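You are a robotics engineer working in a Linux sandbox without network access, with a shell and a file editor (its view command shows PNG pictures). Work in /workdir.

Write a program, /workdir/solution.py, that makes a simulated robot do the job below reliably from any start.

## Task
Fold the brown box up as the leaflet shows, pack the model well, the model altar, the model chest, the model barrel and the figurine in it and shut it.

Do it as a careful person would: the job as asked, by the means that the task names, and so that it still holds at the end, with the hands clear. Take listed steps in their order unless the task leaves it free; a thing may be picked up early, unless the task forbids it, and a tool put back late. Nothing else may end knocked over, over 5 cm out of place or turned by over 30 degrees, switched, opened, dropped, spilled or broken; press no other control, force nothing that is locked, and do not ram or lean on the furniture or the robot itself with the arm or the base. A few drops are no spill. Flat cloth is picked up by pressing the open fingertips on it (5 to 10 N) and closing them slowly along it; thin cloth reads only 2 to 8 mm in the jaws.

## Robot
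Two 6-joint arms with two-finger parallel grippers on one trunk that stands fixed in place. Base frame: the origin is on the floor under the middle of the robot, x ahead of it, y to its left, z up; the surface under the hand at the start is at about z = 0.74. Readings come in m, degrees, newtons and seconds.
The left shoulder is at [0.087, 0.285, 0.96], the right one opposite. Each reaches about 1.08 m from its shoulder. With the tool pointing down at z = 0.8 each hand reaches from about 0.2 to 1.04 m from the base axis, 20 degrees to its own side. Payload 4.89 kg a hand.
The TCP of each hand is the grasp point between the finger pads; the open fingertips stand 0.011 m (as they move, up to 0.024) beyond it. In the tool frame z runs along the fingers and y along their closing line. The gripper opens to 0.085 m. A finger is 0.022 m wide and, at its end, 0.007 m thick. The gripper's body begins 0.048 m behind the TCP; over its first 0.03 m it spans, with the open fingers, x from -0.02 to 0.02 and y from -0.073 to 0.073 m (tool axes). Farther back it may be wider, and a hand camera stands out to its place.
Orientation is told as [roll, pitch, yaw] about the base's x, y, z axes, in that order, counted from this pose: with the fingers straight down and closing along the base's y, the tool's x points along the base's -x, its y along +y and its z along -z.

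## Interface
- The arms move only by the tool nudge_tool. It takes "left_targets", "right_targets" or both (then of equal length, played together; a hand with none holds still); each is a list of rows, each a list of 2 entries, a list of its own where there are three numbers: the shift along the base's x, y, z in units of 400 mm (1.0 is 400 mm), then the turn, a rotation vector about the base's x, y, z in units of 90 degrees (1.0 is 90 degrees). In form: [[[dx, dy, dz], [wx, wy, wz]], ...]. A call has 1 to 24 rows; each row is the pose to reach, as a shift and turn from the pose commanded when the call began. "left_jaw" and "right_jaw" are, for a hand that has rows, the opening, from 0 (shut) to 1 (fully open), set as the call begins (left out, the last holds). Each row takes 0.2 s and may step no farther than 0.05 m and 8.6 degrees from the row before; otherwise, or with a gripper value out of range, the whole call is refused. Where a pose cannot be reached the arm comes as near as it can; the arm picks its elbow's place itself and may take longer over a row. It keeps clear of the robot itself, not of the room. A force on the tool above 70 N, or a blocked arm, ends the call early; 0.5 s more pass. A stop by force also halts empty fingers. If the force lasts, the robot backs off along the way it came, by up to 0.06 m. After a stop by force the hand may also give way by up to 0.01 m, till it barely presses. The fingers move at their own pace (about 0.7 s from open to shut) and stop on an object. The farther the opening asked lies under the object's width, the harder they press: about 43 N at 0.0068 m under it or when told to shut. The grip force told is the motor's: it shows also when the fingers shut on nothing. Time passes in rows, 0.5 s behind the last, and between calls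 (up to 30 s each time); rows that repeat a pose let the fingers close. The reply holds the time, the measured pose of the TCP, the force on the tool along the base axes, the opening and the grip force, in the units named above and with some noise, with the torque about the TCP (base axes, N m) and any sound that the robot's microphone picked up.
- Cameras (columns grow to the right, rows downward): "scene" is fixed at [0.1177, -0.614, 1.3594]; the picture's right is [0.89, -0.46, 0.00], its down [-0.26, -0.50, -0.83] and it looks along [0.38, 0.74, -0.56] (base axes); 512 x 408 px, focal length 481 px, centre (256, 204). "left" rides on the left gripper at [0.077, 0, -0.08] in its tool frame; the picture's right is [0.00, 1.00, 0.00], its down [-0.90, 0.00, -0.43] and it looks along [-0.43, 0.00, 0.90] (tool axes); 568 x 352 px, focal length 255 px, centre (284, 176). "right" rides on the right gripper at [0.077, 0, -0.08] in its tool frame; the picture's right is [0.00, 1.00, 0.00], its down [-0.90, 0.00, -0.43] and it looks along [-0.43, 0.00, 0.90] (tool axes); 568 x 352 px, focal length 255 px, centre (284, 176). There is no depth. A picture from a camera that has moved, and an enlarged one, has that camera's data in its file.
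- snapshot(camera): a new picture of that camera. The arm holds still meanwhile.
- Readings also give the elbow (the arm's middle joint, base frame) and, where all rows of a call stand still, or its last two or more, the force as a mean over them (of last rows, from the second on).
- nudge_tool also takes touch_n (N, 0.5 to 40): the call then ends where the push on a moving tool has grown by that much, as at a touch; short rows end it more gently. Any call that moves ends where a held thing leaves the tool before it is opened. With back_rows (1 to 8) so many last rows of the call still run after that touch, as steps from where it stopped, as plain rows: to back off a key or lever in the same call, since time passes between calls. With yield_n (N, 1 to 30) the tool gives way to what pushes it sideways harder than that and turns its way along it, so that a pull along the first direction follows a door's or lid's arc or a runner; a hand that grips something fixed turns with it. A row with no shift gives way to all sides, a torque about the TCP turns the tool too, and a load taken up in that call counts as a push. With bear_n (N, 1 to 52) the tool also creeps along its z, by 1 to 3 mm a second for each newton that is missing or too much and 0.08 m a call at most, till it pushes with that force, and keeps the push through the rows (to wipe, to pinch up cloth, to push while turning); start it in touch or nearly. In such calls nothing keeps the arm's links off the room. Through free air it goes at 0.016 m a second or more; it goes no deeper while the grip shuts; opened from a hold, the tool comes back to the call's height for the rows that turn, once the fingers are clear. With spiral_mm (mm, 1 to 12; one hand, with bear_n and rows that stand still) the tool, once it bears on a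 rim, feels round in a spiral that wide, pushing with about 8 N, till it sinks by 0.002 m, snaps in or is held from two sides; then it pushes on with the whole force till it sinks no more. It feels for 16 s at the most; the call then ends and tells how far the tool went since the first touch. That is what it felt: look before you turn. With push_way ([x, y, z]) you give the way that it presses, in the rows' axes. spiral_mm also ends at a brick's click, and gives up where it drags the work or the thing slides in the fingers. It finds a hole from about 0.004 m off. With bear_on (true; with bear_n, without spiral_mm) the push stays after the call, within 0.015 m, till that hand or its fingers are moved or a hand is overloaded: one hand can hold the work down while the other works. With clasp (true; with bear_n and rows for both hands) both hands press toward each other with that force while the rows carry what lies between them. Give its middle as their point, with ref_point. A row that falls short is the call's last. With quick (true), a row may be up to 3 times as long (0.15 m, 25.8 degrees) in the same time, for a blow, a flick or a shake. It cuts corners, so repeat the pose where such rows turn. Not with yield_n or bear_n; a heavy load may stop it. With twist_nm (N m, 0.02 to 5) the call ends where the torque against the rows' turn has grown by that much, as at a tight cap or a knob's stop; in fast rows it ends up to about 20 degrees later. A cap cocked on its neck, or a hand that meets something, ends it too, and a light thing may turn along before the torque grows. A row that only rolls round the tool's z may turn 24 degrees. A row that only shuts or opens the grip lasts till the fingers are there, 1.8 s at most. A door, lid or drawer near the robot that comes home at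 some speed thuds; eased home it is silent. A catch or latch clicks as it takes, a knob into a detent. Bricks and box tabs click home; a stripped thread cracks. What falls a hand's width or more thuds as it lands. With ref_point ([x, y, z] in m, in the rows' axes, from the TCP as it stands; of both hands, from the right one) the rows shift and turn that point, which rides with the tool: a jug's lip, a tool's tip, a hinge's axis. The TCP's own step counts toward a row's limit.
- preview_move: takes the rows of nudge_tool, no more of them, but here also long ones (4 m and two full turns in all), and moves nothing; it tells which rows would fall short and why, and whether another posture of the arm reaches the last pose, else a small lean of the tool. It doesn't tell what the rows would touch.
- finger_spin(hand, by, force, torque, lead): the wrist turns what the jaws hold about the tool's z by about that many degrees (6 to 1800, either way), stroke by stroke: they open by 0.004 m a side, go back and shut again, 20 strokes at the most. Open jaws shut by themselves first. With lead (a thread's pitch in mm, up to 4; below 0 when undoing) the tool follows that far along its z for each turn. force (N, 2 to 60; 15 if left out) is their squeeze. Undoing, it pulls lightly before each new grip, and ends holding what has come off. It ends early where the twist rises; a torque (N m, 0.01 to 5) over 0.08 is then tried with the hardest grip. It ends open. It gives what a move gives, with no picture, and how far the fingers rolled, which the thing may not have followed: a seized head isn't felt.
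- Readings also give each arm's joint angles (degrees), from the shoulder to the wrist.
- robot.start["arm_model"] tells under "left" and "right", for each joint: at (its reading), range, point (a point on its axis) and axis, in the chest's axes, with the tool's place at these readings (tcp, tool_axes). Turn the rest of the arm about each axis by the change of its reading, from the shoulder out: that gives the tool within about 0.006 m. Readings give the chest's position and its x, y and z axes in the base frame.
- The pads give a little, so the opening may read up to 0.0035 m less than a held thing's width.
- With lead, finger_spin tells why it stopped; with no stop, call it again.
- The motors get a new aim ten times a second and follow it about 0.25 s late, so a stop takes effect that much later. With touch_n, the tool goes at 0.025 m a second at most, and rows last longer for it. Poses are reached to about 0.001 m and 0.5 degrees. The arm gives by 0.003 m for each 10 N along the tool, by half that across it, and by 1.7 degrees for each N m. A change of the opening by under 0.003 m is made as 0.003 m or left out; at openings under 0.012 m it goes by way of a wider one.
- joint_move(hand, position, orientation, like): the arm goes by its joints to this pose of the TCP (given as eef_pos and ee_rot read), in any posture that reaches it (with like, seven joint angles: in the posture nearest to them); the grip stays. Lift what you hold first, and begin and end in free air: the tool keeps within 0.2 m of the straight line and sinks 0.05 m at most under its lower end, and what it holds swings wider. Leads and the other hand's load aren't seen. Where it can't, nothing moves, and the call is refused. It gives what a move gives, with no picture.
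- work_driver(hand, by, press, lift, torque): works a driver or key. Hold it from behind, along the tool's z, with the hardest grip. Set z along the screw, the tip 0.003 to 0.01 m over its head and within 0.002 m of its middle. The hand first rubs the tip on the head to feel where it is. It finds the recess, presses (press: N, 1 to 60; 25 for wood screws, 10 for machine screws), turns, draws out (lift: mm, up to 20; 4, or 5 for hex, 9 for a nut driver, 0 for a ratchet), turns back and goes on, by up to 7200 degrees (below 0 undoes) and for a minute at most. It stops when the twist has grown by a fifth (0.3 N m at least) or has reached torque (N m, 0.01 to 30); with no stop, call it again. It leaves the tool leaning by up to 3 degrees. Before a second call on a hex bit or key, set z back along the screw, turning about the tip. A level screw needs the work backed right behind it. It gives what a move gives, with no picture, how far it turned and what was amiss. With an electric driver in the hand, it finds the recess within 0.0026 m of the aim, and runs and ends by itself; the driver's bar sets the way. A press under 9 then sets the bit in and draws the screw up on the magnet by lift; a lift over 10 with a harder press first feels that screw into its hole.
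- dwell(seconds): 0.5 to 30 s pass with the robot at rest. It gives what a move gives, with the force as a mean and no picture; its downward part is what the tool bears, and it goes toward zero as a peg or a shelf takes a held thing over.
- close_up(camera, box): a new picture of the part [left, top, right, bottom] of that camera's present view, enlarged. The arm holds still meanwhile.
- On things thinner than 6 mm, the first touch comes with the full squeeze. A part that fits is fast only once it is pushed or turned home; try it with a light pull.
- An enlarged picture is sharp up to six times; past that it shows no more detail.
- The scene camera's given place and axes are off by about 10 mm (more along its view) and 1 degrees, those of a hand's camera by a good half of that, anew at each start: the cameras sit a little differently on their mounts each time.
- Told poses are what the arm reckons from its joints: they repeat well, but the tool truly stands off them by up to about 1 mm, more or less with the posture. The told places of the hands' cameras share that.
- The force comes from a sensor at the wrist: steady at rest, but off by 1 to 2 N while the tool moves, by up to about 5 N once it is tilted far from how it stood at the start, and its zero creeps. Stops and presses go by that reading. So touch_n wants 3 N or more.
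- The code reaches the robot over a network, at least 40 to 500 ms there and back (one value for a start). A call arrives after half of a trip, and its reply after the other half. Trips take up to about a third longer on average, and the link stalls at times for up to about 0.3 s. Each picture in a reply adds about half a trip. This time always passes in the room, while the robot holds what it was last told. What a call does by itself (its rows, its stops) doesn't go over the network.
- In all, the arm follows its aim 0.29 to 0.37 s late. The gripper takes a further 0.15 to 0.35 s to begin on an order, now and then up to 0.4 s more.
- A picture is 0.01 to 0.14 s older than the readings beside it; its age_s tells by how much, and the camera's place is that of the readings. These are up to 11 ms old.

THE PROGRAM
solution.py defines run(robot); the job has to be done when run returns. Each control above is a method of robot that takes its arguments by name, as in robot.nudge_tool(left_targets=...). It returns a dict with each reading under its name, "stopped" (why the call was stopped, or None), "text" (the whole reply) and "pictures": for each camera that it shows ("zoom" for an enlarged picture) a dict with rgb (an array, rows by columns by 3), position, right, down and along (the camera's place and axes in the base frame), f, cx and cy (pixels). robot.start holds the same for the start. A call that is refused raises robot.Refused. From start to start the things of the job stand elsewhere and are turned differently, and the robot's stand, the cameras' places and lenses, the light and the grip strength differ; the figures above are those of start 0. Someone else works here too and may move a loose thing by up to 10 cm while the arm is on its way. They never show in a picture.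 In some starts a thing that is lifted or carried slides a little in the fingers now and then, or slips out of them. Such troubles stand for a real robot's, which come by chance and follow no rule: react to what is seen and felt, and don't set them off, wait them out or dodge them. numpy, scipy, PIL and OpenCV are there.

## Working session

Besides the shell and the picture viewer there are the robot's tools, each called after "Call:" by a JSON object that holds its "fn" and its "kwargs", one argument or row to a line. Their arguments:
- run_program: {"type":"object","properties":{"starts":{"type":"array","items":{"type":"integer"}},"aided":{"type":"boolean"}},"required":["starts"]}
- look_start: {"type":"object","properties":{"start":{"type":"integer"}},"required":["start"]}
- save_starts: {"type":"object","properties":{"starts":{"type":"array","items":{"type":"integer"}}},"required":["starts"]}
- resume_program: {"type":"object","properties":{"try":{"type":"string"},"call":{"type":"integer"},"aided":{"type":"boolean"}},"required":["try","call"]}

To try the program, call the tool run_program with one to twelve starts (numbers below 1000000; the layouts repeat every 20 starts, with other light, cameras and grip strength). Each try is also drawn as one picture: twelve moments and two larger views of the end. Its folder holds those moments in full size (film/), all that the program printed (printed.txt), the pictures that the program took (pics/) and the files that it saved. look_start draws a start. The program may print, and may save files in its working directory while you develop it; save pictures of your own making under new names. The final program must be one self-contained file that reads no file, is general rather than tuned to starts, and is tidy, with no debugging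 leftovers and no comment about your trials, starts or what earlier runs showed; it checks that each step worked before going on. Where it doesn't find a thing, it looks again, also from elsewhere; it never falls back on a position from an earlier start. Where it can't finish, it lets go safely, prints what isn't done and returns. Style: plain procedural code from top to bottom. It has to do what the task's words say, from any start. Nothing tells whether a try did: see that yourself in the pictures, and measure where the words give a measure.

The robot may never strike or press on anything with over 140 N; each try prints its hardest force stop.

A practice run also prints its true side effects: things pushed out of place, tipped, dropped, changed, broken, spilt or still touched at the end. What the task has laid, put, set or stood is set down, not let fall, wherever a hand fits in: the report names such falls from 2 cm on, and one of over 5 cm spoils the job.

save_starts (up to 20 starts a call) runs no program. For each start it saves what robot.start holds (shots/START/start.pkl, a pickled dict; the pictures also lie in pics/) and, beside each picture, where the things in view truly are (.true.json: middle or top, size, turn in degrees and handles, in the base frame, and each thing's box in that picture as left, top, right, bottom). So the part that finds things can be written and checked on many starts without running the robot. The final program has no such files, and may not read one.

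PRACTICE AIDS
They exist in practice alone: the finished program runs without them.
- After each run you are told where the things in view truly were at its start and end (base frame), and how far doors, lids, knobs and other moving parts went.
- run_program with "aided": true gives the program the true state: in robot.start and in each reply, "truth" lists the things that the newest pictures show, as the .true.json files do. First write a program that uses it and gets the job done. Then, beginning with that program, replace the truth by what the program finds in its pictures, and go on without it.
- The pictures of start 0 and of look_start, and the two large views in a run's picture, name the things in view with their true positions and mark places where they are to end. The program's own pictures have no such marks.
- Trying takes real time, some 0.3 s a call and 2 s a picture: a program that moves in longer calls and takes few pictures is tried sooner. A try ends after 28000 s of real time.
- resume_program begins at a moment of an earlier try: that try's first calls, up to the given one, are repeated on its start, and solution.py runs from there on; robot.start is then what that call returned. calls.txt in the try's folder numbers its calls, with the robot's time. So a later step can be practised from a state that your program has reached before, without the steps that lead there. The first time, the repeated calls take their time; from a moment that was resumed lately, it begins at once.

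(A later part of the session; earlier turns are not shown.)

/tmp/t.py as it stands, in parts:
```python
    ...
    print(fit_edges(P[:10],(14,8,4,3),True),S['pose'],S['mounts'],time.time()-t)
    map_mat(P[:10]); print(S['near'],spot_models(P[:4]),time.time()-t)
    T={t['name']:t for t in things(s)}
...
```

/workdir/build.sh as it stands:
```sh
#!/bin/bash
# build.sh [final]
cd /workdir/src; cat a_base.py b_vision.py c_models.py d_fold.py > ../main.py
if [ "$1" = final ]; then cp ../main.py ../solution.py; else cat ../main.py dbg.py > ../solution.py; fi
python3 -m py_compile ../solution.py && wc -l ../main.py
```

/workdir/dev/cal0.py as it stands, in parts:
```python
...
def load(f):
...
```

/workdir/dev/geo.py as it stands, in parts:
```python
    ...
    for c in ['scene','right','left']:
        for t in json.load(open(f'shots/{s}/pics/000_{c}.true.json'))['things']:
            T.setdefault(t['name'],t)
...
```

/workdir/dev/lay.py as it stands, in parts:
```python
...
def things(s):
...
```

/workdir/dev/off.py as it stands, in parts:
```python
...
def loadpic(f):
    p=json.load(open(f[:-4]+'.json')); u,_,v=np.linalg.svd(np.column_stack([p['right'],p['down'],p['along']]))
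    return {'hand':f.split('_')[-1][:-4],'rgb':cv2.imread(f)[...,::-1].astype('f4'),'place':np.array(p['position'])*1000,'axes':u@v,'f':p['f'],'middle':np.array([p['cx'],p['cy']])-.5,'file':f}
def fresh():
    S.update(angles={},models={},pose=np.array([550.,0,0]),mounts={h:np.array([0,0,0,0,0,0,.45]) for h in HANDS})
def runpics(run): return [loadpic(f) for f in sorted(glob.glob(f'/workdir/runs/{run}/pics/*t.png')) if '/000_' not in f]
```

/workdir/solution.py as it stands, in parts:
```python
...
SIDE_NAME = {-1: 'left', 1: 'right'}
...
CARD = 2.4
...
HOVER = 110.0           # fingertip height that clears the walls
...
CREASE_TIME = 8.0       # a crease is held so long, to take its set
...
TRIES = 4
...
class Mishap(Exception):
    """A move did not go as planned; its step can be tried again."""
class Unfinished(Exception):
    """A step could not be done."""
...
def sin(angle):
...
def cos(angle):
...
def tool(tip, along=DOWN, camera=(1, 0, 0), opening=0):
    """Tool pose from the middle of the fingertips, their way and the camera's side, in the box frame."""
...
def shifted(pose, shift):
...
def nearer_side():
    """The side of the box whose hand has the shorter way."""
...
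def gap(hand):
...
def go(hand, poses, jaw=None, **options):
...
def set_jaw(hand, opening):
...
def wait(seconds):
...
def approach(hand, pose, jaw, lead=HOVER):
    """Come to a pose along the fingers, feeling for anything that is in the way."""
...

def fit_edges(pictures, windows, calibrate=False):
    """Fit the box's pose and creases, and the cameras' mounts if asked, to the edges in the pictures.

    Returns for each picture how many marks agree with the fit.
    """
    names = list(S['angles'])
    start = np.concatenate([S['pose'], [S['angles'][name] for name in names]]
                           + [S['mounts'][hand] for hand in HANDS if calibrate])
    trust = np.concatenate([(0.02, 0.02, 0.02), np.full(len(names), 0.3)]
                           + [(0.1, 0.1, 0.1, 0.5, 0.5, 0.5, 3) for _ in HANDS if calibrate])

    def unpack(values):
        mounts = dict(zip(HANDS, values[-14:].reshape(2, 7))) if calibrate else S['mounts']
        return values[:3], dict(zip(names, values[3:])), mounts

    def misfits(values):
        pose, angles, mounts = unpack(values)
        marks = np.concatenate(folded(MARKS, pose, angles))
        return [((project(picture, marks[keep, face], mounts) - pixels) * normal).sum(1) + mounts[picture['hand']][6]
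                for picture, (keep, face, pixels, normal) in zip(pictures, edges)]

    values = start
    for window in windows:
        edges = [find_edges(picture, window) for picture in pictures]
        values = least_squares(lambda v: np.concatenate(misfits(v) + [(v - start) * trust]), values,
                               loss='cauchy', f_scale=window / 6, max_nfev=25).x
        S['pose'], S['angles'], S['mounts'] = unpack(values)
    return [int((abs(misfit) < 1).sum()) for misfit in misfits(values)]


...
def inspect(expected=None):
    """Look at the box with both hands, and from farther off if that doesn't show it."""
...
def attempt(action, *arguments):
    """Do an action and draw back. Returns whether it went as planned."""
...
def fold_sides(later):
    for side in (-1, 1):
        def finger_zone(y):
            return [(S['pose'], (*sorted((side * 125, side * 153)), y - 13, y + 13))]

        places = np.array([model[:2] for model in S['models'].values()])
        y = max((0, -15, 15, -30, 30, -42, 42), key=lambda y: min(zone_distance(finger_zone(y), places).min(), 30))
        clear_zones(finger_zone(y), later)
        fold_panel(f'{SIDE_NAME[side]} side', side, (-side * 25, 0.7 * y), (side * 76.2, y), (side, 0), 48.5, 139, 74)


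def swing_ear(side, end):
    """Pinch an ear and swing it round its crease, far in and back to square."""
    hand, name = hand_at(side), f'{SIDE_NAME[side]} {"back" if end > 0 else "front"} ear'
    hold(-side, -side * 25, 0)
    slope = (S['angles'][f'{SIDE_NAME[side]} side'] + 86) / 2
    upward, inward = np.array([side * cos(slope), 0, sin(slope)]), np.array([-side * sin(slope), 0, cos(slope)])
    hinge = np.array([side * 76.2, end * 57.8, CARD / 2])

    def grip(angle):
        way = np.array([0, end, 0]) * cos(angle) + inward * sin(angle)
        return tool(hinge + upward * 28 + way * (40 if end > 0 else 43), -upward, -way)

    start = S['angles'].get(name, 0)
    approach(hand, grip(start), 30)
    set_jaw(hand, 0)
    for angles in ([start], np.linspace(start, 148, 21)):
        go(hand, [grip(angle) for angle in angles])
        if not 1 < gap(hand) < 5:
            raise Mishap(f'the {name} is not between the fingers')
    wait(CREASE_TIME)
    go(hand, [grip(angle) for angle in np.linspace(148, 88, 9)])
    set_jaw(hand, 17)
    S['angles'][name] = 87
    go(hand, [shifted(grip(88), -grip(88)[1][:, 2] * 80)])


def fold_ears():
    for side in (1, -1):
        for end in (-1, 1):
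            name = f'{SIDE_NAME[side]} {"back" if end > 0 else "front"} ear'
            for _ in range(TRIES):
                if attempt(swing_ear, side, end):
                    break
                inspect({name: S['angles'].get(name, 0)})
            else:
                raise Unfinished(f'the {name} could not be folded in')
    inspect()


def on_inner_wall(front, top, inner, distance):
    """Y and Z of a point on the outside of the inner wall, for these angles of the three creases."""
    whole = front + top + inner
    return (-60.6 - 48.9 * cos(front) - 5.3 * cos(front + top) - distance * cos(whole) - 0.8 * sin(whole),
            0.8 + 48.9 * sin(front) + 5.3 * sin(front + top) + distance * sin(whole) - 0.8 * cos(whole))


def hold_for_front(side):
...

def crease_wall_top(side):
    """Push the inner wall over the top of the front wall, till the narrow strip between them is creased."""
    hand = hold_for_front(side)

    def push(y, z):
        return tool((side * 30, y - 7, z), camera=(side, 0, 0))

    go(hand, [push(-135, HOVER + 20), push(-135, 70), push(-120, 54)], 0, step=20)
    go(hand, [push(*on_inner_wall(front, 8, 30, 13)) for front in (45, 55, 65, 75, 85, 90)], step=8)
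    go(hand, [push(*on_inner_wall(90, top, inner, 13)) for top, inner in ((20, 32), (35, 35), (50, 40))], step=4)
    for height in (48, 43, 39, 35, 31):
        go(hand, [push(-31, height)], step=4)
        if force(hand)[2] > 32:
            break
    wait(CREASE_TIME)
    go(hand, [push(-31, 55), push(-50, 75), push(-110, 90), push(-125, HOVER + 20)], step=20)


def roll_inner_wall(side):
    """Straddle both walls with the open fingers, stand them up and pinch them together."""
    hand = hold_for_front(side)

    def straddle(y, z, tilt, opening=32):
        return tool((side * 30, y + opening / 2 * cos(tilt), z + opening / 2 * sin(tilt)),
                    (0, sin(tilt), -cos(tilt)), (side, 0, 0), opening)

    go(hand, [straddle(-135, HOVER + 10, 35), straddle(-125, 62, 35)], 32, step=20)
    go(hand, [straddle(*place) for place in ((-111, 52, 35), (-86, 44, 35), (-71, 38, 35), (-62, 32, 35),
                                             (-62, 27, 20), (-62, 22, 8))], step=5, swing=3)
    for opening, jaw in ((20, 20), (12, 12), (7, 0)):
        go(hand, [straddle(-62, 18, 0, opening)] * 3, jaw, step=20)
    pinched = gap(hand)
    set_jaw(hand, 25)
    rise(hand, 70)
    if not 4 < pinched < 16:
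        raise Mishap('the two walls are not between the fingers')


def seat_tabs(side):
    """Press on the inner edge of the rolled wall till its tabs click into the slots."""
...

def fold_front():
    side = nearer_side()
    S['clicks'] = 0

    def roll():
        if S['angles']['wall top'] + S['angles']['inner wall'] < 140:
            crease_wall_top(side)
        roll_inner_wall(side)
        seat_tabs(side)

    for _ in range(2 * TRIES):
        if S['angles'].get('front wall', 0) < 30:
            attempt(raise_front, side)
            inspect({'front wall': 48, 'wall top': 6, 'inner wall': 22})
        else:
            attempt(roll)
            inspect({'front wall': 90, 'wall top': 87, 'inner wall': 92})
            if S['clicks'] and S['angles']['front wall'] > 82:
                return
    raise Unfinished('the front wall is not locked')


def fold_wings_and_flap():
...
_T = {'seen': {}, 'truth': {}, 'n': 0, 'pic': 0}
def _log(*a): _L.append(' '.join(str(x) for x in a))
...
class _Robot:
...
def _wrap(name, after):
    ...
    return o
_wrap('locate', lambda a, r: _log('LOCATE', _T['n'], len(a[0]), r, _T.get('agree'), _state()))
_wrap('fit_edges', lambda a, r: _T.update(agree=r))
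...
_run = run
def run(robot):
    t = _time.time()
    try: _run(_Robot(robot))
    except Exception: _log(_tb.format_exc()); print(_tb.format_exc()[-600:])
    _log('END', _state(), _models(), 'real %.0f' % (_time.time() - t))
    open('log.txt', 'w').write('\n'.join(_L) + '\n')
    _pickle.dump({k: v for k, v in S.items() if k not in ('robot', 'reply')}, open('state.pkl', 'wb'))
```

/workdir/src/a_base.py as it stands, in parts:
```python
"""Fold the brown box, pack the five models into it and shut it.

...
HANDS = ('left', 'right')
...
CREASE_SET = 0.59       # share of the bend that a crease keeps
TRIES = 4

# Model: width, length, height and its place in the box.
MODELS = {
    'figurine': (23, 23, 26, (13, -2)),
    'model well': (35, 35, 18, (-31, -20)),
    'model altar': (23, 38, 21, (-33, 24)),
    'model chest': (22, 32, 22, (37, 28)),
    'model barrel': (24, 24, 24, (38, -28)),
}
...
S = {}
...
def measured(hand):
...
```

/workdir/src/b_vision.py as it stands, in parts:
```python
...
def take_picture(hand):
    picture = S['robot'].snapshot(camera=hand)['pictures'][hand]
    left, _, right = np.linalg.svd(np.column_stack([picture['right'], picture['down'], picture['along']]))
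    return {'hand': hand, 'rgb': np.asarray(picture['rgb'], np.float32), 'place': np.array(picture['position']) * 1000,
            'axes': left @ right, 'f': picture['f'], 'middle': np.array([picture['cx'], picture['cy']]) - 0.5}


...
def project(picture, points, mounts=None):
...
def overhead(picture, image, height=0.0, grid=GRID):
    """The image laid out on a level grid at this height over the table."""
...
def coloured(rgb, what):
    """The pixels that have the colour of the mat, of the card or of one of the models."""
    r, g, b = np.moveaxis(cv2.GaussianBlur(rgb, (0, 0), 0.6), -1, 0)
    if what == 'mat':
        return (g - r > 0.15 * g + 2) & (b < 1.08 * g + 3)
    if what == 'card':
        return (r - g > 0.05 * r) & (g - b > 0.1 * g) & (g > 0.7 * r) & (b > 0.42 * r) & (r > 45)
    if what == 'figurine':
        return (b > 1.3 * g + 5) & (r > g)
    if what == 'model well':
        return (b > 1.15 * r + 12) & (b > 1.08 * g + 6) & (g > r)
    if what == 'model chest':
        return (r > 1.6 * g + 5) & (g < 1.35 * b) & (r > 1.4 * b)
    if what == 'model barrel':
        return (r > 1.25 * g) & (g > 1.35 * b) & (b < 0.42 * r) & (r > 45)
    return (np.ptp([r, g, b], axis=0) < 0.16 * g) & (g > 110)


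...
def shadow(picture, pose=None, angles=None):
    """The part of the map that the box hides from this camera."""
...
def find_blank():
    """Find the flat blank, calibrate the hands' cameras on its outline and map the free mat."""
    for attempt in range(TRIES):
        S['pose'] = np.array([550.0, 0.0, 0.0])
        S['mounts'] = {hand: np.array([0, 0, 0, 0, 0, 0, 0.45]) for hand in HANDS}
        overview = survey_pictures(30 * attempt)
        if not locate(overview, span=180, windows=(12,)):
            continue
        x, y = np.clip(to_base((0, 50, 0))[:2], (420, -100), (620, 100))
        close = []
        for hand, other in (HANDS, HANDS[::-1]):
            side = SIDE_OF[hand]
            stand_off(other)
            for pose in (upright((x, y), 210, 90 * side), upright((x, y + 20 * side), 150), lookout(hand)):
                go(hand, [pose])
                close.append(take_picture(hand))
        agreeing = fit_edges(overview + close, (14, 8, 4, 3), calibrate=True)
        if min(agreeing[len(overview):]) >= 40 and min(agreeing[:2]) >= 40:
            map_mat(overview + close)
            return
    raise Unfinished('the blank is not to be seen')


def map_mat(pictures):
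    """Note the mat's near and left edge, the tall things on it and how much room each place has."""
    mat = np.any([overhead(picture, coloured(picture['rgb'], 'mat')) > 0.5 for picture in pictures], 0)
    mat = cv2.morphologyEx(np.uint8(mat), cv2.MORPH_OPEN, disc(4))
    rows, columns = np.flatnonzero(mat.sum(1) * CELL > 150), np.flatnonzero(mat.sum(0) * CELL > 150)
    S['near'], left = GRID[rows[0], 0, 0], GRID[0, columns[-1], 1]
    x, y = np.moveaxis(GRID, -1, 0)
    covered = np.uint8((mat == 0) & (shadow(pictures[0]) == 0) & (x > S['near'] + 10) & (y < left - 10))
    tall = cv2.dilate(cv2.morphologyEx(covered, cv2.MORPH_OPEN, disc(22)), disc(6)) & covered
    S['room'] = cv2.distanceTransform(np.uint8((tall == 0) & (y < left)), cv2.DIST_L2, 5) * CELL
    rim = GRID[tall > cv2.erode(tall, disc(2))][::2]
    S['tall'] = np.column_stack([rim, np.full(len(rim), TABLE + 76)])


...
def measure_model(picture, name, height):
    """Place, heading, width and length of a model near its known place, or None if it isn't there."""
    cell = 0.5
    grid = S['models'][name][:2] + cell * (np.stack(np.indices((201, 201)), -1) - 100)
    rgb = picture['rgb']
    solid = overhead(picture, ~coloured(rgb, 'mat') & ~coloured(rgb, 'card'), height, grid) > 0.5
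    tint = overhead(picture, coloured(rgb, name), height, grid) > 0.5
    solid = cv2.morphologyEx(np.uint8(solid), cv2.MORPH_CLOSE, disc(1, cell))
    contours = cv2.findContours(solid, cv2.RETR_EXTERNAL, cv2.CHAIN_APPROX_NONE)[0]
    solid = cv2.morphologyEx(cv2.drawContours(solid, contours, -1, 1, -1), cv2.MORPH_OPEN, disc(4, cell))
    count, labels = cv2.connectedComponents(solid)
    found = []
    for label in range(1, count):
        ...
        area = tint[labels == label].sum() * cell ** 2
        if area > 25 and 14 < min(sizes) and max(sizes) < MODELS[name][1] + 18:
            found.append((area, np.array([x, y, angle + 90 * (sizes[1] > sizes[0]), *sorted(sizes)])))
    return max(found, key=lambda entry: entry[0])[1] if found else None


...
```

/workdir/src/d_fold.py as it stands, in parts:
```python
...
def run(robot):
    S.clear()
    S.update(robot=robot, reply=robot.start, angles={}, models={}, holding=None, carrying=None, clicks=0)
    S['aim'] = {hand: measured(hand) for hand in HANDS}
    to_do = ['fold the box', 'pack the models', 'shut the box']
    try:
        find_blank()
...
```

```bash
cd /workdir && wc -l src/*.py && cat > /tmp/c.py <<'EOF'
import sys; sys.path.insert(0,'/workdir/dev')
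from off import *
rows={}
for s in range(20):
  for f in glob.glob(f'shots/{s}/pics/*t.true.json'):
    j=json.load(open(f)); j=j if isinstance(j,list) else j['things']; im=cv2.imread(f.replace('.true.json','.png'))[...,::-1].astype('f4')
    for t in j:
        if t['name'] in ('model barrel','model chest') :
            b=[v for k,v in t.items() if isinstance(v,list) and len(v)==4][0]; l,tp,r,bt=map(int,b); c=im[max(tp,0):bt+1,max(l,0):r+1].reshape(-1,3)
            c=c[(c[:,0]>1.15*c[:,1])&(c[:,0]>45)]
            if len(c)>25: rows.setdefault(t['name'],[]).append((s,len(c),*np.median(c,0),*np.percentile(c[:,1]/c[:,0],(20,50,80))*100,*np.percentile(c[:,2]/c[:,1],(20,50,80))*100))
        if t['name']=='brown box':
            b=[v for k,v in t.items() if isinstance(v,list) and len(v)==4][0]; l,tp,r,bt=map(int,b); c=im[max(tp,0):bt+1,max(l,0):r+1].reshape(-1,3)
            c=c[(c[:,0]>1.02*c[:,1])&(c[:,0]>100)]
            if len(c)>500: rows.setdefault(t['name'],[]).append((s,len(c),*np.median(c,0),*np.percentile(c[:,1]/c[:,0],(20,50,80))*100,*np.percentile(c[:,2]/c[:,1],(20,50,80))*100))
for n,r in rows.items():
    r=np.array(r); print(n,len(r)); print(np.percentile(r[:,1:],(0,10,50,90,100),axis=0).round().astype(int))
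EOF
python3 /tmp/c.py
```

```text
  322 src/a_base.py
  299 src/b_vision.py
  190 src/c_models.py
  521 src/d_fold.py
   64 src/dbg.py
 1396 totalTraceback (most recent call last):
  File "/tmp/c.py", line 9, in <module>
    b=[v for k,v in t.items() if isinstance(v,list) and len(v)==4][0]; l,tp,r,bt=map(int,b); c=im[max(tp,0):bt+1,max(l,0):r+1].reshape(-1,3)
      ~~~~~~~~~~~~~~~~~~~~~~~~~~~~~~~~~~~~~~~~~~~~~~~~~~~~~~~~~~~~^^^
IndexError: list index out of range
```

```bash
cd /workdir && sed -i 's/for t in j:/for t in [t for t in j if any(isinstance(v,list) and len(v)==4 for v in t.values())]:/' /tmp/c.py && python3 /tmp/c.py; head -c 500 shots/4/pics/000_left.true.json
```

```text
brown box 39
[[ 3274   143   116    83    76    77    77    67    68    69]
 [ 7020   157   134    94    81    81    82    69    70    71]
 [13121   188   157   112    83    84    84    72    72    73]
 [18707   224   187   140    86    87    88    75    76    77]
 [22989   250   211   161    89    90    91    80    81    82]]
model barrel 28
[[ 43  59  45  31  65  67  71  61  67  70]
 [111  66  49  36  68  70  73  65  70  72]
 [191 120  86  64  71  73  76  70  74  77]
 [344 148 110  88  74  76  79  74  78  80]
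 [447 174 123  95  76  79  82  78  80  82]]
model chest 16
[[ 33  55  33  18  42  48  60  55  59  79]
 [219  87  44  32  43  49  63  59  74  83]
 [411 125  62  49  46  53  68  64  81  89]
 [518 150  80  62  47  55  69  67  89  94]
 [736 158  84  70  49  58  72  90  96 100]]
{"time_s": 0.0, "things": [{"name": "brown box", "centre": [0.536, -0.048, 0.741], "size": [0.152, 0.121, 0.002], "yaw": -96.0, "tilt": 0, "foot_top_z": [0.74, 0.742], "box": [0, 8, 127, 131]}, {"name": "model well", "centre": [0.466, -0.22, 0.749], "size": [0.035, 0.035, 0.018], "yaw": 74.0, "tilt": 0, "foot_top_z": [0.74, 0.758]}, {"name": "brown box inside", "top": [0.538, -0.048, 0.742], "size": [0.126, 0.086], "yaw": -96.0}, {"name": "model altar", "centre": [0.702, 0.112, 0.75], "size": [0
```

```bash
cd /workdir && cat > /tmp/c.py <<'EOF'
import sys; sys.path.insert(0,'/workdir/dev')
from off import *
from lay import things
rows=[]
for run,s in (('034_start4',4),('034_start0',0)):
    P=runpics(run); fresh(); T={t['name']:t for t in things(s)}; row=[]
    for n,p in zip(('model well','model chest','model altar','model barrel','figurine'),P[10:]):
        u,v=project(p,np.array(T[n]['centre'])*1000).astype(int); c=p['rgb'][v-40:v+40,u-40:u+40]; row.append(cv2.resize(c,None,fx=3,fy=3,interpolation=cv2.INTER_CUBIC))
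        if n=='model barrel': print(c[24:60:5,40].astype(int).tolist())
    rows.append(np.hstack(row))
cv2.imwrite('/tmp/m.png',np.vstack(rows)[...,::-1].clip(0,255).astype('u1'))
EOF
python3 /tmp/c.py
```

```text
[[190, 143, 113], [179, 132, 103], [179, 132, 100], [181, 133, 103], [165, 121, 95], [181, 132, 101], [66, 83, 65], [69, 109, 91]]
[[58, 93, 74], [55, 83, 67], [98, 70, 50], [143, 101, 74], [146, 104, 75], [148, 105, 77], [150, 106, 77], [142, 100, 73]]
```

View /tmp/m.png

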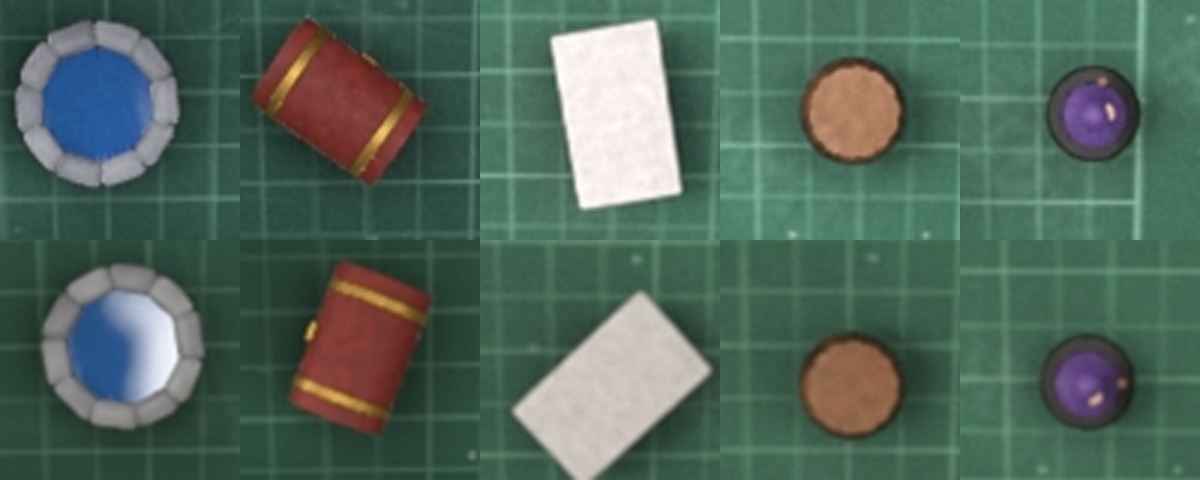

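```bash
cd /workdir && cat > dev/ed.py <<'EOF'
import glob
def rep(old,new,count=1):
    hits=[f for f in glob.glob('/workdir/src/*.py') if old in open(f).read()]
    assert len(hits)==1,(hits,old[:70])
    s=open(hits[0]).read(); assert s.count(old)==count,(s.count(old),old[:70])
    open(hits[0],'w').write(s.replace(old,new))
def fn(name,new):
    import re
    for f in glob.glob('/workdir/src/[a-d]_*.py'):
        s=open(f).read(); m=re.search(r'^def %s\(.*?(?=\n\n\n\S|\n*\Z)'%name,s,re.S|re.M)
        if m:
            if new: s=s[:m.start()]+new.strip('\n')+s[m.end():]
            else: s=s[:m.start()]+s[m.end():].lstrip('\n')
            open(f,'w').write(s); return
    raise KeyError(name)
EOF
cat > /tmp/e.py <<'EOF'
import sys; sys.path.insert(0,'/workdir/dev')
from ed import *
rep("""    return {'hand': hand, 'rgb': np.asarray(picture['rgb'], np.float32), 'place': np.array(picture['position']) * 1000,
            'axes': left @ right, 'f': picture['f'], 'middle': np.array([picture['cx'], picture['cy']]) - 0.5}""",
"""    return {'hand': hand, 'rgb': np.float32(picture['rgb'] * S['gains'][hand]), 'axes': left @ right,
            'place': np.array(picture['position']) * 1000, 'f': picture['f'],
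            'middle': np.array([picture['cx'], picture['cy']]) - 0.5}""")
rep("""        return (r > 1.25 * g) & (g > 1.35 * b) & (b < 0.42 * r) & (r > 45)""","""        return (0.62 * r < g) & (g < 0.78 * r) & (0.62 * g < b) & (b < 0.9 * g) & (r > 45)""")
rep("""    solid = overhead(picture, ~coloured(rgb, 'mat') & ~coloured(rgb, 'card'), height, grid) > 0.5
    tint = overhead(picture, coloured(rgb, name), height, grid) > 0.5
""","""    tint = overhead(picture, coloured(rgb, name), height, grid) > 0.5
    solid = tint | (overhead(picture, coloured(rgb, 'mat') | coloured(rgb, 'card'), height, grid) < 0.5)
""")
rep("""            found.append((area, np.array([x, y, angle + 90 * (sizes[1] > sizes[0]), *sorted(sizes)])))""",
"""            standing = np.allclose(sorted(sizes), MODELS[name][:2], atol=6)
            found.append((area, np.array([x, y, angle + 90 * (sizes[1] > sizes[0]),
                                          *(MODELS[name][:2] if standing else sorted(sizes))])))""")
rep("""            map_mat(overview + close)
""","""            balance_colours(close)
            map_mat(overview + close)
""")
rep("""def map_mat(pictures):""","""def balance_colours(pictures):
    \"\"\"Take out each camera's colour cast, going by the colour of the card.\"\"\"
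    for hand in HANDS:
        pixels = np.concatenate([overhead(picture, picture['rgb'])[shadow(picture) > 0]
                                 for picture in pictures if picture['hand'] == hand])
        pixels = pixels[(pixels[:, 0] > 100) & (pixels[:, 0] < 250)]
        S['gains'][hand] = np.median(CARD_COLOUR * pixels[:, 1:2] / np.maximum(pixels, 1), 0)


def map_mat(pictures):""")
rep("TRIES = 4\n","CARD_COLOUR = np.array([1.195, 1.0, 0.725])\nTRIES = 4\n")
rep("""    S['aim'] = {hand: measured(hand) for hand in HANDS}
""","""    S['aim'] = {hand: measured(hand) for hand in HANDS}
    S['gains'] = {hand: np.ones(3) for hand in HANDS}
""")
EOF
python3 /tmp/e.py && ./build.sh && sed -i "s/cv2.imread(f)\[...,::-1\].astype('f4')/(cv2.imread(f)[...,::-1]*S.get('gains',{}).get(f.split('_')[-1][:-4],1)).astype('f4')/; s/S.update(angles={},/S.update(gains={h:np.ones(3) for h in HANDS},angles={},/" dev/off.py && sed -i 's/P=runpics(run); fresh();/fresh(); P=runpics(run);/; s/    map_mat(P\[:10\]);/    balance_colours(P[4:10]); print(S["gains"]["left"]*100); P=runpics(run); map_mat(P[:10]);/' /tmp/t.py && python3 /tmp/t.py
```

```text
1347 ../main.py
True [531.3 -50.3 -95.7] 2.0271670818328857
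[286, 291, 234, 233, 337, 271, 307, 331, 276, 337] [536.1 -49.2 -96. ] {'left': array([-4. ,  0.9, -1.9, -0.4,  0.2, -0.3,  0.5]), 'right': array([ 5.3,  3.8,  2.8,  0.1, -0.2,  0.4,  0.4])} 2.5001494884490967
[100.  100.   96.4]
394.0 [] 3.1672143936157227
model well [ 466. -222.   nan   35.   35.] [ 466.  -220.8  180.    35.    35. ] [ 466. -220.  749.] 74.0
model chest [ 696. -252.   nan   22.   32.] [ 697.6 -250.3   53.1   22.    32. ] [ 698. -250.  751.] -126.0
model altar [704. 112.  nan  23.  38.] [702.  111.6   9.5  23.   38. ] [702. 112. 750.] -170.0
model barrel [760. 108.  nan  24.  24.] [759. 109. 180.  24.  24.] [760. 110. 752.] 173.0
figurine [668. 174.  nan  23.  23.] [669.9 174.6  45.   23.   23. ] [670. 176. 753.] -166.0
(array([588., -48., -90.]), array([540., -60., -90.]), array([540., -60., -90.])) 3.408585786819458
True [520.8  54.5  79. ] 2.031215190887451
[301, 289, 160, 151, 309, 281, 307, 149, 273, 248] [516.6  54.6  79.2] {'left': array([-0.4, -2.2, -1.1,  0.5, -0. , -0.3,  0.7]), 'right': array([ 1.4,  4.4, -0.8,  0.2, -0.3,  0.6,  0.6])} 2.61775541305542
[ 98.2 100.  100.9]
296.0 [] 3.2495369911193848
model well [ 518. -124.   nan   35.   35.] [ 518.  -124.5   90.    35.    35. ] [ 517. -125.  749.] -27.0
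model chest [ 348. -210.   nan   22.   32.] [ 348.  -211.5  157.2   22.    32. ] [ 347. -211.  751.] -22.0
model altar [578. 228.  nan  23.  38.] [577.1 227.2 133.   23.   38. ] [575. 226. 750.] 132.0
model barrel [400. 238.  nan  24.  24.] [399.4 238.6 135.   24.   24. ] [398. 237. 752.] -105.0
figurine [670. 206.  nan  23.  23.] [669.6 206.6 135.   23.   23. ] [669. 206. 753.] 120.0
(array([516.,  56.,  90.]), array([588.,  56.,  90.]), array([580.,  56.,  90.])) 3.484393358230591
```

View /tmp/m.png

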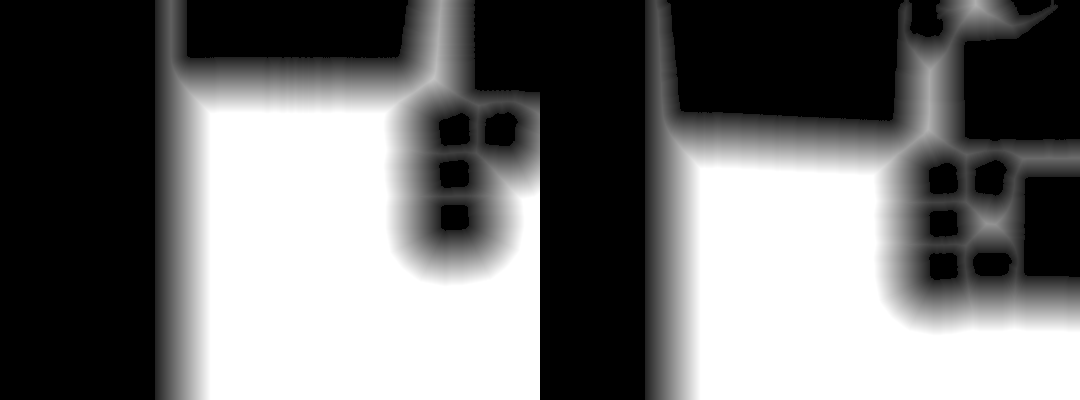

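Call:
{"fn": "run_program", "kwargs": {
  "starts": [4],
  "aided": true
}}

```text
start 4: the program ran to its end; ended at 899 s after 400 calls; force stops 0; side effects: none; picture: runs/035_start4/film.png
truly, at the start (base frame, m): brown box middle [0.536, -0.048, 0.741], turned -96.0 degrees; model well middle [0.466, -0.22, 0.749], turned 74.0 degrees; brown box inside top [0.538, -0.048, 0.742], turned -96.0 degrees; model altar middle [0.702, 0.112, 0.75], turned -170.0 degrees; model chest middle [0.698, -0.25, 0.751], turned -126.0 degrees; model barrel middle [0.76, 0.11, 0.752], turned 173.0 degrees; figurine middle [0.67, 0.176, 0.753], turned -166.0 degrees; brown box left side middle [0.547, 0.052, 0.741], turned to -0.0 degrees (shut 90.0, open 0.0); brown box left back ear middle [0.631, 0.043, 0.741], turned to 0.0 degrees (shut 90.0, open 0.0); brown box left front ear middle [0.46, 0.061, 0.741], turned to -0.0 degrees (shut 90.0, open 0.0); crypt wall tile middle [0.565, -0.385, 0.771], turned -87.0 degrees; crypt corner tile middle [0.65, -0.385, 0.777], turned -86.0 degrees; brown box right back ear middle [0.61, -0.157, 0.741], turned to 0.0 degrees (shut 90.0, open 0.0); brown box left lid wing middle [0.713, 0.024, 0.741], turned to 0.0 degrees (shut 90.0, open 0.0); brown box right side middle [0.526, -0.148, 0.741], turned to -0.0 degrees (shut 90.0, open 0.0); brown box right lid wing middle [0.695, -0.155, 0.741], turned to 0.0 degrees (shut 90.0, open 0.0)
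truly, at the end (base frame, m): brown box middle [0.603, -0.055, 0.741], turned -90.0 degrees; model well middle [0.466, -0.22, 0.749], turned 74.0 degrees; brown box inside top [0.605, -0.055, 0.742], turned -90.0 degrees; model altar middle [0.702, 0.112, 0.75], turned -170.0 degrees; model chest middle [0.698, -0.25, 0.751], turned -126.0 degrees; model barrel middle [0.76, 0.11, 0.752], turned 173.0 degrees; brown box left back ear middle [0.662, 0.009, 0.775], turned to 87.2 degrees (shut 90.0, open 0.0); brown box right back ear middle [0.662, -0.119, 0.775], turned to 87.6 degrees (shut 90.0, open 0.0); brown box left side middle [0.604, 0.033, 0.763], turned to 61.7 degrees (shut 90.0, open 0.0); brown box right side middle [0.603, -0.143, 0.763], turned to 61.5 degrees (shut 90.0, open 0.0); brown box inner wall middle [0.538, -0.055, 0.819], turned to 11.4 degrees (shut 90.0, open 0.0); brown box left front ear middle [0.549, 0.007, 0.776], turned to 95.7 degrees (shut 90.0, open 0.0); brown box right front ear middle [0.549, -0.117, 0.776], turned to 95.6 degrees (shut 90.0, open 0.0); brown box wall top middle [0.535, -0.055, 0.792], turned to 5.2 degrees (shut 90.0, open 0.0); brown box left lid wing middle [0.772, 0.035, 0.741], turned to 0.0 degrees (shut 90.0, open 0.0); brown box right lid wing middle [0.772, -0.145, 0.741], turned to -0.0 degrees (shut 90.0, open 0.0)
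truly, parts that move: brown box left side turns from 90 (shut) to 0 (open) degrees: -0 at the start, -0 to 138.8 on the way, 61.7 at the end; brown box left back ear turns from 90 (shut) to 0 (open) degrees: 0 at the start, -6.1 to 147.6 on the way, 87.2 at the end; brown box left front ear turns from 90 (shut) to 0 (open) degrees: -0 at the start, -6.2 to 161.2 on the way, 95.7 at the end; brown box right back ear turns from 90 (shut) to 0 (open) degrees: 0 at the start, -3.6 to 148.4 on the way, 87.6 at the end; brown box left lid wing turns from 90 (shut) to 0 (open) degrees: 0 at the start, 0 to 0.1 on the way, 0 at the end; brown box right side turns from 90 (shut) to 0 (open) degrees: -0 at the start, -0 to 137.5 on the way, 61.5 at the end; brown box right lid wing turns from 90 (shut) to 0 (open) degrees: 0 at the start, 0 to 0 on the way, -0 at the end; brown box right front ear turns from 90 (shut) to 0 (open) degrees: -0 at the start, -3.7 to 161.2 on the way, 95.6 at the end
Trying again: the two walls are not between the fingers
Trying again: the two walls are not between the fingers
Trying again: the two walls are not between the fingers
Trying again: the two walls are not between the fingers
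Trying again: the two walls are not between the fingers
Trying again: the two walls are not between the fingers
Trying again: the two walls are not between the fingers
Trying again: the front wall is not locked
Stopped, as the front wall is not locked. Not done: fold the box, pack the models, shut the box.
```

```bash
cd /workdir && L=runs/035_start4/log.txt; grep -n -E '^[A-Z]' $L | cut -c1-250 | head -22; grep -n -E 'raise_front|crease_wall|roll_inner|MISHAP' $L | head -42 | cut -c1-170
```

```text
4:LOCATE 9 6 True [35, 235, 27, 121, 47, 74] pose [531.4 -51.  -95.7]  true [536. -48.] -96.0
13:CALIB [283, 287, 287, 319, 206, 208, 321, 256, 331, 269, 257, 339] pose [536.2 -49.3 -96. ]  true [536. -48.] -96.0 {'left': [-3.78, 1.25, -2.07, -0.35, 0.17, -0.3, 0.44], 'right': [5.19, 3.41, 2.5, 0.03, -0.18, 0.34, 0.38]} near 394.0
17:LOCATE 32 6 True [282, 289, 287, 320, 209, 207] pose [536.2 -49.3 -96. ]  true [536. -48.] -96.0
18:MODELS []  chest[ 698. -252.]e[ 0. -2.] figurine[670. 174.]e[ 0. -2.] well[ 466. -222.]e[ 0. -2.] barrel[760. 108.]e[ 0. -2.] altar[704. 112.]e[2. 0.]
19:PLAN (array([588., -48., -90.]), array([540., -60., -90.]), array([540., -60., -90.]))
21:LOCATE 35 2 True [307, 308] pose [536.5 -49.5 -96. ]  true [536. -48.] -96.0
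26:LOCATE 40 1 True [284] pose [536.5 -49.9 -96. ]  true [536. -48.] -96.0
39:LOCATE 54 2 True [363, 307] pose [537.1 -50.3 -95.9] ls:83/82 true [537. -49.] -96.0
44:LOCATE 59 1 True [277] pose [537.1 -50.2 -95.9] ls:83/82 true [537. -49.] -96.0
57:LOCATE 73 2 True [350, 360] pose [537.7 -50.2 -96.1] ls:82/82 rs:82/81 true [538. -49.] -96.0
61:LOCATE 82 6 True [349, 451, 344, 300, 222, 195] pose [537.5 -50.1 -96.1] ls:83/82 rs:82/81 true [538. -49.] -96.0
62:MODELS []  chest[ 698. -252.]e[ 0. -2.] figurine[670. 174.]e[ 0. -2.] well[ 466. -222.]e[ 0. -2.] barrel[760. 108.]e[ 0. -2.] altar[704. 112.]e[2. 0.]
72:LOCATE 93 2 True [406, 408] pose [587.9 -52.  -90. ] ls:82/82 rs:82/81 true [588. -51.] -90.0
77:LOCATE 98 1 True [384] pose [588. -52. -90.] ls:82/82 rs:73/81 true [588. -51.] -90.0
94:LOCATE 115 1 True [359] pose [589.  -52.4 -90.4] ls:83/82 rs:72/79 rfe:87/87 true [589. -51.] -90.0
111:LOCATE 132 1 True [396] pose [589.7 -52.9 -90.9] ls:72/82 rs:83/80 rfe:86/87 rbe:89/88 true [589. -52.] -91.0
128:LOCATE 149 1 True [489] pose [590.9 -53.4 -90.6] ls:64/80 rs:84/80 rfe:86/87 rbe:89/88 lfe:86/88 true [590. -52.] -90.0
142:LOCATE 164 2 True [462, 335] pose [591.2 -53.2 -90.8] ls:64/75 rs:81/80 rfe:87/87 rbe:89/88 lfe:91/87 lbe:88/88 true [591. -52.] -91.0
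147:LOCATE 169 1 True [372] pose [591.7 -53.1 -90.8] ls:77/75 rs:82/80 rfe:87/87 rbe:89/88 lfe:87/87 lbe:88/88 true [591. -52.] -91.0
160:LOCATE 183 2 True [366, 367] pose [593.9 -53.6 -90.6] ls:76/75 rs:81/80 rfe:87/88 rbe:89/88 lfe:87/87 lbe:88/88 fw:39 wt:5 iw:21 true [594. -52.] -91.0
165:LOCATE 188 1 True [365] pose [593.9 -53.2 -90.6] ls:77/75 rs:82/80 rfe:87/88 rbe:89/88 lfe:87/87 lbe:88/88 fw:39/39 wt:5/7 iw:21 true [594. -52.] -91.0
184:MISHAP 206 the two walls are not between the fingers
150:  172 t392 pry_up<raise_front r(9.8 -167.1 -0.1) F(1 -8 13) o0.0
151:  173 t395 pry_up<raise_front r(10.3 -145.0 39.0) F(1 -8 6) o0.0 iw:37 wt:18
152:  174 t397 pry_up<raise_front r(10.3 -173.8 26.9) F(-0 0 -1) o0.0 iw:13 wt:4
153:  175 t398 raise_front<fold_front r(9.7 -175.6 2.1) F(-0 0 -0) o0.0
154:  176 t404 raise_front<fold_front r(10.0 -79.2 77.5) F(1 -1 1) o0.0 fw:61 iw:34 wt:18
155:  177 t405 raise_front<fold_front r(10.0 -50.8 76.7) F(-1 -1 1) o0.0 fw:84 iw:30
156:  178 t408 raise_front<fold_front r(10.5 -142.0 129.5) F(-0 -0 -1) o0.0 fw:39 iw:18
166:  189 t432 crease_wall_top<roll r(29.5 -128.3 53.7) F(-0 -0 -1) o0.0 fw:44
167:  190 t435 crease_wall_top<roll r(30.2 -61.2 65.5) F(-1 -1 -0) o0.0 fw:90 iw:21 lfe:92 wt:10
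168:  191 t437 crease_wall_top<roll r(29.7 -51.5 57.0) F(-1 -1 8) o0.0 fw:99 iw:25 lfe:125 rfe:124 wt:15
169:  192 t438 crease_wall_top<roll r(29.5 -39.3 50.0) F(-2 -1 4) o0.0 fw:116 iw:19 lfe:150 ls:67 rfe:150 rs:67 wt:11
170:  193 t440 crease_wall_top<roll r(29.7 -39.3 44.8) F(-1 -1 4) o0.0 fw:120 lfe:154 ls:65 rfe:154 rs:64
171:  194 t441 crease_wall_top<roll r(29.5 -38.9 41.6) F(-1 -0 6) o0.0 fw:123 ls:60 rs:60 wt:8
172:  195 t442 crease_wall_top<roll r(29.3 -37.6 39.4) F(0 2 10) o0.0 ls:58 rs:58
173:  196 t443 crease_wall_top<roll r(29.6 -36.2 37.7) F(-1 4 14) o0.0 fw:129 ls:54 rs:54
174:  197 t452 crease_wall_top<roll l(-20.6 16.4 6.1) F(-2 -4 25) o0.0 r(29.9 -38.9 32.7) F(-0 -0 5) o0.0 lfe:150 ls:48 rfe:150 rs:48
175:  198 t456 crease_wall_top<roll r(29.9 -133.3 129.6) F(-0 1 -1) o0.0 fw:77 lfe:91 ls:66 rs:66
176:  199 t458 roll_inner_wall<roll r(29.4 -112.8 70.3) F(-1 -1 -0) o32.0 rfe:91
177:  200 t464 roll_inner_wall<roll r(28.7 -45.8 36.0) F(-1 -3 18) o33.1 fw:129 iw:15 lfe:161 ls:61 rfe:161 rs:61 wt:12
178:  201 t465 roll_inner_wall<roll r(29.5 -46.3 27.4) F(-0 -1 7) o33.5 fw:134 iw:12 lfe:153 ls:47 rfe:153 rs:47 wt:4
179:  202 t466 roll_inner_wall<roll r(28.9 -52.4 21.1) F(1 -2 10) o19.6 fw:137 iw:8 ls:42 rs:42 wt:1
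180:  203 t468 roll_inner_wall<roll r(29.6 -57.2 18.0) F(-0 -1 2) o11.2 fw:132 iw:13 lfe:148 rfe:148 wt:4
181:  204 t469 roll_inner_wall<roll r(30.2 -59.0 18.1) F(-0 -1 1) o0.0 fw:117 lfe:132 ls:52 rfe:132 rs:52
182:  205 t472 set_jaw<roll_inner_wall r(30.1 -59.6 17.5) F(-0 -3 -0) o26.0 fw:127 lfe:150 rfe:150
183:  206 t473 rise<roll_inner_wall r(29.9 -58.8 69.6) F(-0 -0 -0) o24.8 fw:101 iw:16 lfe:113 ls:61 rfe:112
184:MISHAP 206 the two walls are not between the fingers
197:  220 t501 crease_wall_top<roll r(29.8 -128.3 54.0) F(-0 -0 -0) o0.0
198:  221 t504 crease_wall_top<roll r(30.1 -60.8 65.8) F(-0 -0 0) o0.0 fw:92 lfe:97 rfe:97
199:  222 t507 crease_wall_top<roll r(29.7 -51.7 54.8) F(-0 -0 2) o0.0 fw:104 lfe:123 rfe:123
200:  223 t508 crease_wall_top<roll r(30.1 -39.3 48.8) F(-1 -2 2) o0.0 fw:118 lfe:151 rfe:150
201:  224 t510 crease_wall_top<roll r(30.3 -39.2 44.9) F(-1 -1 3) o0.0 fw:121 rfe:153
202:  225 t510 crease_wall_top<roll r(29.8 -39.2 40.5) F(-0 -2 3) o0.0 fw:124 lfe:156 ls:59 rfe:156 rs:59
203:  226 t512 crease_wall_top<roll r(30.0 -37.5 39.0) F(-0 1 9) o0.0 ls:56 rs:56
204:  227 t513 crease_wall_top<roll r(30.0 -36.2 37.3) F(-0 4 14) o0.0 fw:129 ls:53 rs:53
205:  228 t521 crease_wall_top<roll l(-21.2 15.4 5.9) F(-2 -3 25) o0.0 r(30.3 -39.2 32.7) F(0 0 4) o0.0 lfe:150 ls:48 rfe:150 rs:48
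206:  229 t524 crease_wall_top<roll r(29.7 -133.4 130.2) F(-0 0 -1) o0.0 fw:79 lfe:94 ls:65 rs:64
207:  230 t527 roll_inner_wall<roll r(30.4 -113.4 71.6) F(-0 -1 -0) o32.0 rfe:94
208:  231 t533 roll_inner_wall<roll r(28.8 -46.0 36.0) F(0 -3 16) o33.1 fw:129 iw:16 lfe:161 ls:60 rfe:161 rs:60 wt:12
209:  232 t534 roll_inner_wall<roll r(29.8 -46.8 27.8) F(-1 -2 7) o33.5 fw:133 iw:13 lfe:152 ls:47 rfe:152 rs:47 wt:4
210:  233 t535 roll_inner_wall<roll r(29.2 -53.2 21.0) F(1 -2 9) o19.6 fw:137 iw:8 ls:42 rs:42 wt:0
211:  234 t537 roll_inner_wall<roll r(29.5 -57.2 18.5) F(-0 -0 1) o11.2 fw:132 iw:13 lfe:148 rfe:148 wt:5
212:  235 t538 roll_inner_wall<roll r(29.9 -60.5 18.4) F(-0 -2 -0) o0.0 fw:115 lfe:131 ls:55 rfe:131 rs:55
```

```bash
cd /workdir && sed -n '1,3p;170,172p' runs/035_start4/calls.txt | cut -c1-200; grep -E 'pry_up|bend_panel' runs/035_start4/log.txt | head -7 | cut -c1-160; cat > /tmp/e.py <<'EOF'
import sys; sys.path.insert(0,'/workdir/dev')
from ed import *
rep("""def fit_edges(pictures, windows, calibrate=False):""","""def fit_edges(pictures, windows, calibrate=False):""")
rep("""    names = list(S['angles'])
""","""    names = list(S['angles']) if len(pictures) > 1 else []
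""")
rep("""        return values[:3], dict(zip(names, values[3:])), mounts""","""        return values[:3], {**S['angles'], **dict(zip(names, values[3:]))}, mounts""")
rep("""    slope = (S['angles'][f'{SIDE_NAME[side]} side'] + 86) / 2
""","""    slope = 86
""")
rep("48.5, 139, 74)","48.5, 147, 78)")
fn('on_inner_wall','''
def on_inner_wall(front, top, inner, distance, off=0.8):
    """Y and Z of a point so far along the inner wall and off its middle, for these angles of the creases."""
    whole = front + top + inner
    return (-60.6 - 48.9 * cos(front) - 5.3 * cos(front + top) - distance * cos(whole) - off * sin(whole),
            CARD / 2 + 48.9 * sin(front) + 5.3 * sin(front + top) + distance * sin(whole) - off * cos(whole))
''')
fn('crease_wall_top','''
def crease_wall_top(side):
    """Pinch the inner wall and bend it over the lowered front wall, to crease the strip between them."""
    hand = hold_for_front(side)

    def grip(angles):
        whole = sum(angles)
        return tool((side * 40, *on_inner_wall(*angles, 27, 0)), (-side * 0.25, cos(whole), -sin(whole)), (side, 0, 0))

    start = [S['angles'][name] for name in FRONT_CREASES]
    approach(hand, grip(start), 36, 70)
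    set_jaw(hand, 0)
    for end, seconds in (((20, 72, 44), CREASE_TIME), ((58, 44, 30), 4), ((38, 42, 28), 0.5)):
        if not 1 < gap(hand) < 5:
            raise Mishap('the inner wall is not between the fingers')
        for angles in np.linspace(start, end, 5)[1:]:
            go(hand, [grip(angles)], step=5, swing=5)
        wait(seconds)
        start = end
    set_jaw(hand, 30)
    go(hand, [shifted(grip(start), -grip(start)[1][:, 2] * 70)])
''')
rep("""    go(hand, [straddle(-135, HOVER + 10, 35), straddle(-125, 62, 35)], 32, step=20)
    go(hand, [straddle(*place) for place in ((-111, 52, 35), (-86, 44, 35), (-71, 38, 35), (-62, 32, 35),
                                             (-62, 27, 20), (-62, 22, 8))], step=5, swing=3)
""","""    go(hand, [straddle(-145, HOVER + 10, 35), straddle(-145, 40, 35)], 32, step=20)
    for place in ((-124, 38, 35), (-100, 44, 35), (-86, 44, 35), (-71, 38, 35), (-62, 32, 35), (-62, 27, 20), (-62, 22, 8)):
        go(hand, [straddle(*place)], step=5, swing=3)
""")
fn('fold_front','''
def fold_front():
    side = nearer_side()
    S['clicks'] = 0

    def roll():
        roll_inner_wall(side)
        seat_tabs(side)

    for _ in range(3 * TRIES):
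        front, top, inner = (S['angles'].get(name, 0) for name in FRONT_CREASES)
        if S['clicks'] and front > 82:
            return
        if front + top + inner < 50:
            done, expected = attempt(raise_front, side), (40, 7, 20)
        elif top + inner < 55:
            done, expected = attempt(crease_wall_top, side), (36, 40, 28)
        else:
            done, expected = attempt(roll), (90, 87, 92)
        inspect(dict(zip(FRONT_CREASES, expected if done else (front, top, inner))))
    raise Unfinished('the front wall is not locked')
''')
rep("TRIES = 4\n","FRONT_CREASES = ('front wall', 'wall top', 'inner wall')\nTRIES = 4\n")
rep("""could not be folded in')
    inspect()""","""could not be folded in')
    inspect({f'{name} side': 84 for name in SIDE_NAME.values()})""")
rep("""_wrap('locate', lambda a, r: _log(""","""_ST = {}
import copy as _copy
def _keep(): _ST[_T['n']] = _copy.deepcopy({k: v for k, v in S.items() if k not in ('robot', 'reply', 'room', 'tall')})
_wrap('inspect', lambda a, r: _keep())
_wrap('survey', lambda a, r: _keep())
_wrap('locate', lambda a, r: _log(""")
rep("""    try: _run(_Robot(robot))
""","""    try:
        if '_RESUME' in globals():
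            import zlib, base64
            S.clear(); S.update(_pickle.loads(zlib.decompress(base64.b64decode(_RESUME)))); S['room'] = S['room'].astype('f4')
            _T['n'] = _CALL; S.update(robot=_Robot(robot), reply=robot.start)
            try: exec(_CODE, globals())
            except (Unfinished, Mishap) as e: _log('STOPPED', e); print('STOPPED', e)
        else: _run(_Robot(robot))
""")
rep("""    _pickle.dump({k: v for k, v in S.items() if k not in ('robot', 'reply')}, open('state.pkl', 'wb'))""",
"""    _pickle.dump((_ST, np.uint8(np.clip(S['room'], 0, 255)), S['tall']), open('state.pkl', 'wb'))""")
EOF
python3 /tmp/e.py && ./build.sh && cat > dev/res.py <<'EOF'
# res.py RUN CALL 'code'  : build solution.py that resumes with the state saved at that call
import sys,glob,pickle,zlib,base64,os
os.system('/workdir/build.sh')
d=glob.glob('/workdir/runs/'+sys.argv[1]+'*')[0]; st,room,tall=pickle.load(open(d+'/state.pkl','rb'))
if len(sys.argv)<3: print(list(st)); sys.exit()
s=dict(st[int(sys.argv[2])],room=room,tall=tall)
open('/workdir/solution.py','a').write('\n_RESUME=%r\n_CALL=%s\n_CODE=%r\n'%(base64.b64encode(zlib.compress(pickle.dumps(s))).decode(),sys.argv[2],sys.argv[3]))
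EOF
```

```text
1 1.9 s nudge_tool
2 2.2 s snapshot
3 2.6 s snapshot
170 386.9 s nudge_tool
171 389.9 s nudge_tool
172 392.2 s nudge_tool
  41 t69 approach<pry_up l(-141.0 -0.4 55.5) F(1 0 1) o0.0
  43 t74 pry_up<bend_panel l(-137.2 0.5 0.3) F(-15 -2 11) o0.0
  44 t77 pry_up<bend_panel l(-110.4 0.5 36.9) F(-4 1 1) o0.0 ls:63
  45 t78 pry_up<bend_panel l(-140.7 -0.2 26.9) F(-0 1 0) o0.0 ls:29
  46 t80 bend_panel<fold_panel l(-140.3 0.2 2.6) F(-0 0 0) o0.0
  47 t85 bend_panel<fold_panel l(-60.2 0.6 27.5) F(-5 0 3) o0.0 lbe:-4 lfe:-4 ls:138
  48 t93 bend_panel<fold_panel l(-59.8 0.8 27.2) F(-4 1 2) o0.0 r(25.3 0.9 5.4) F(4 -4 24) o0.0 lfe:-6
1352 ../main.py
```

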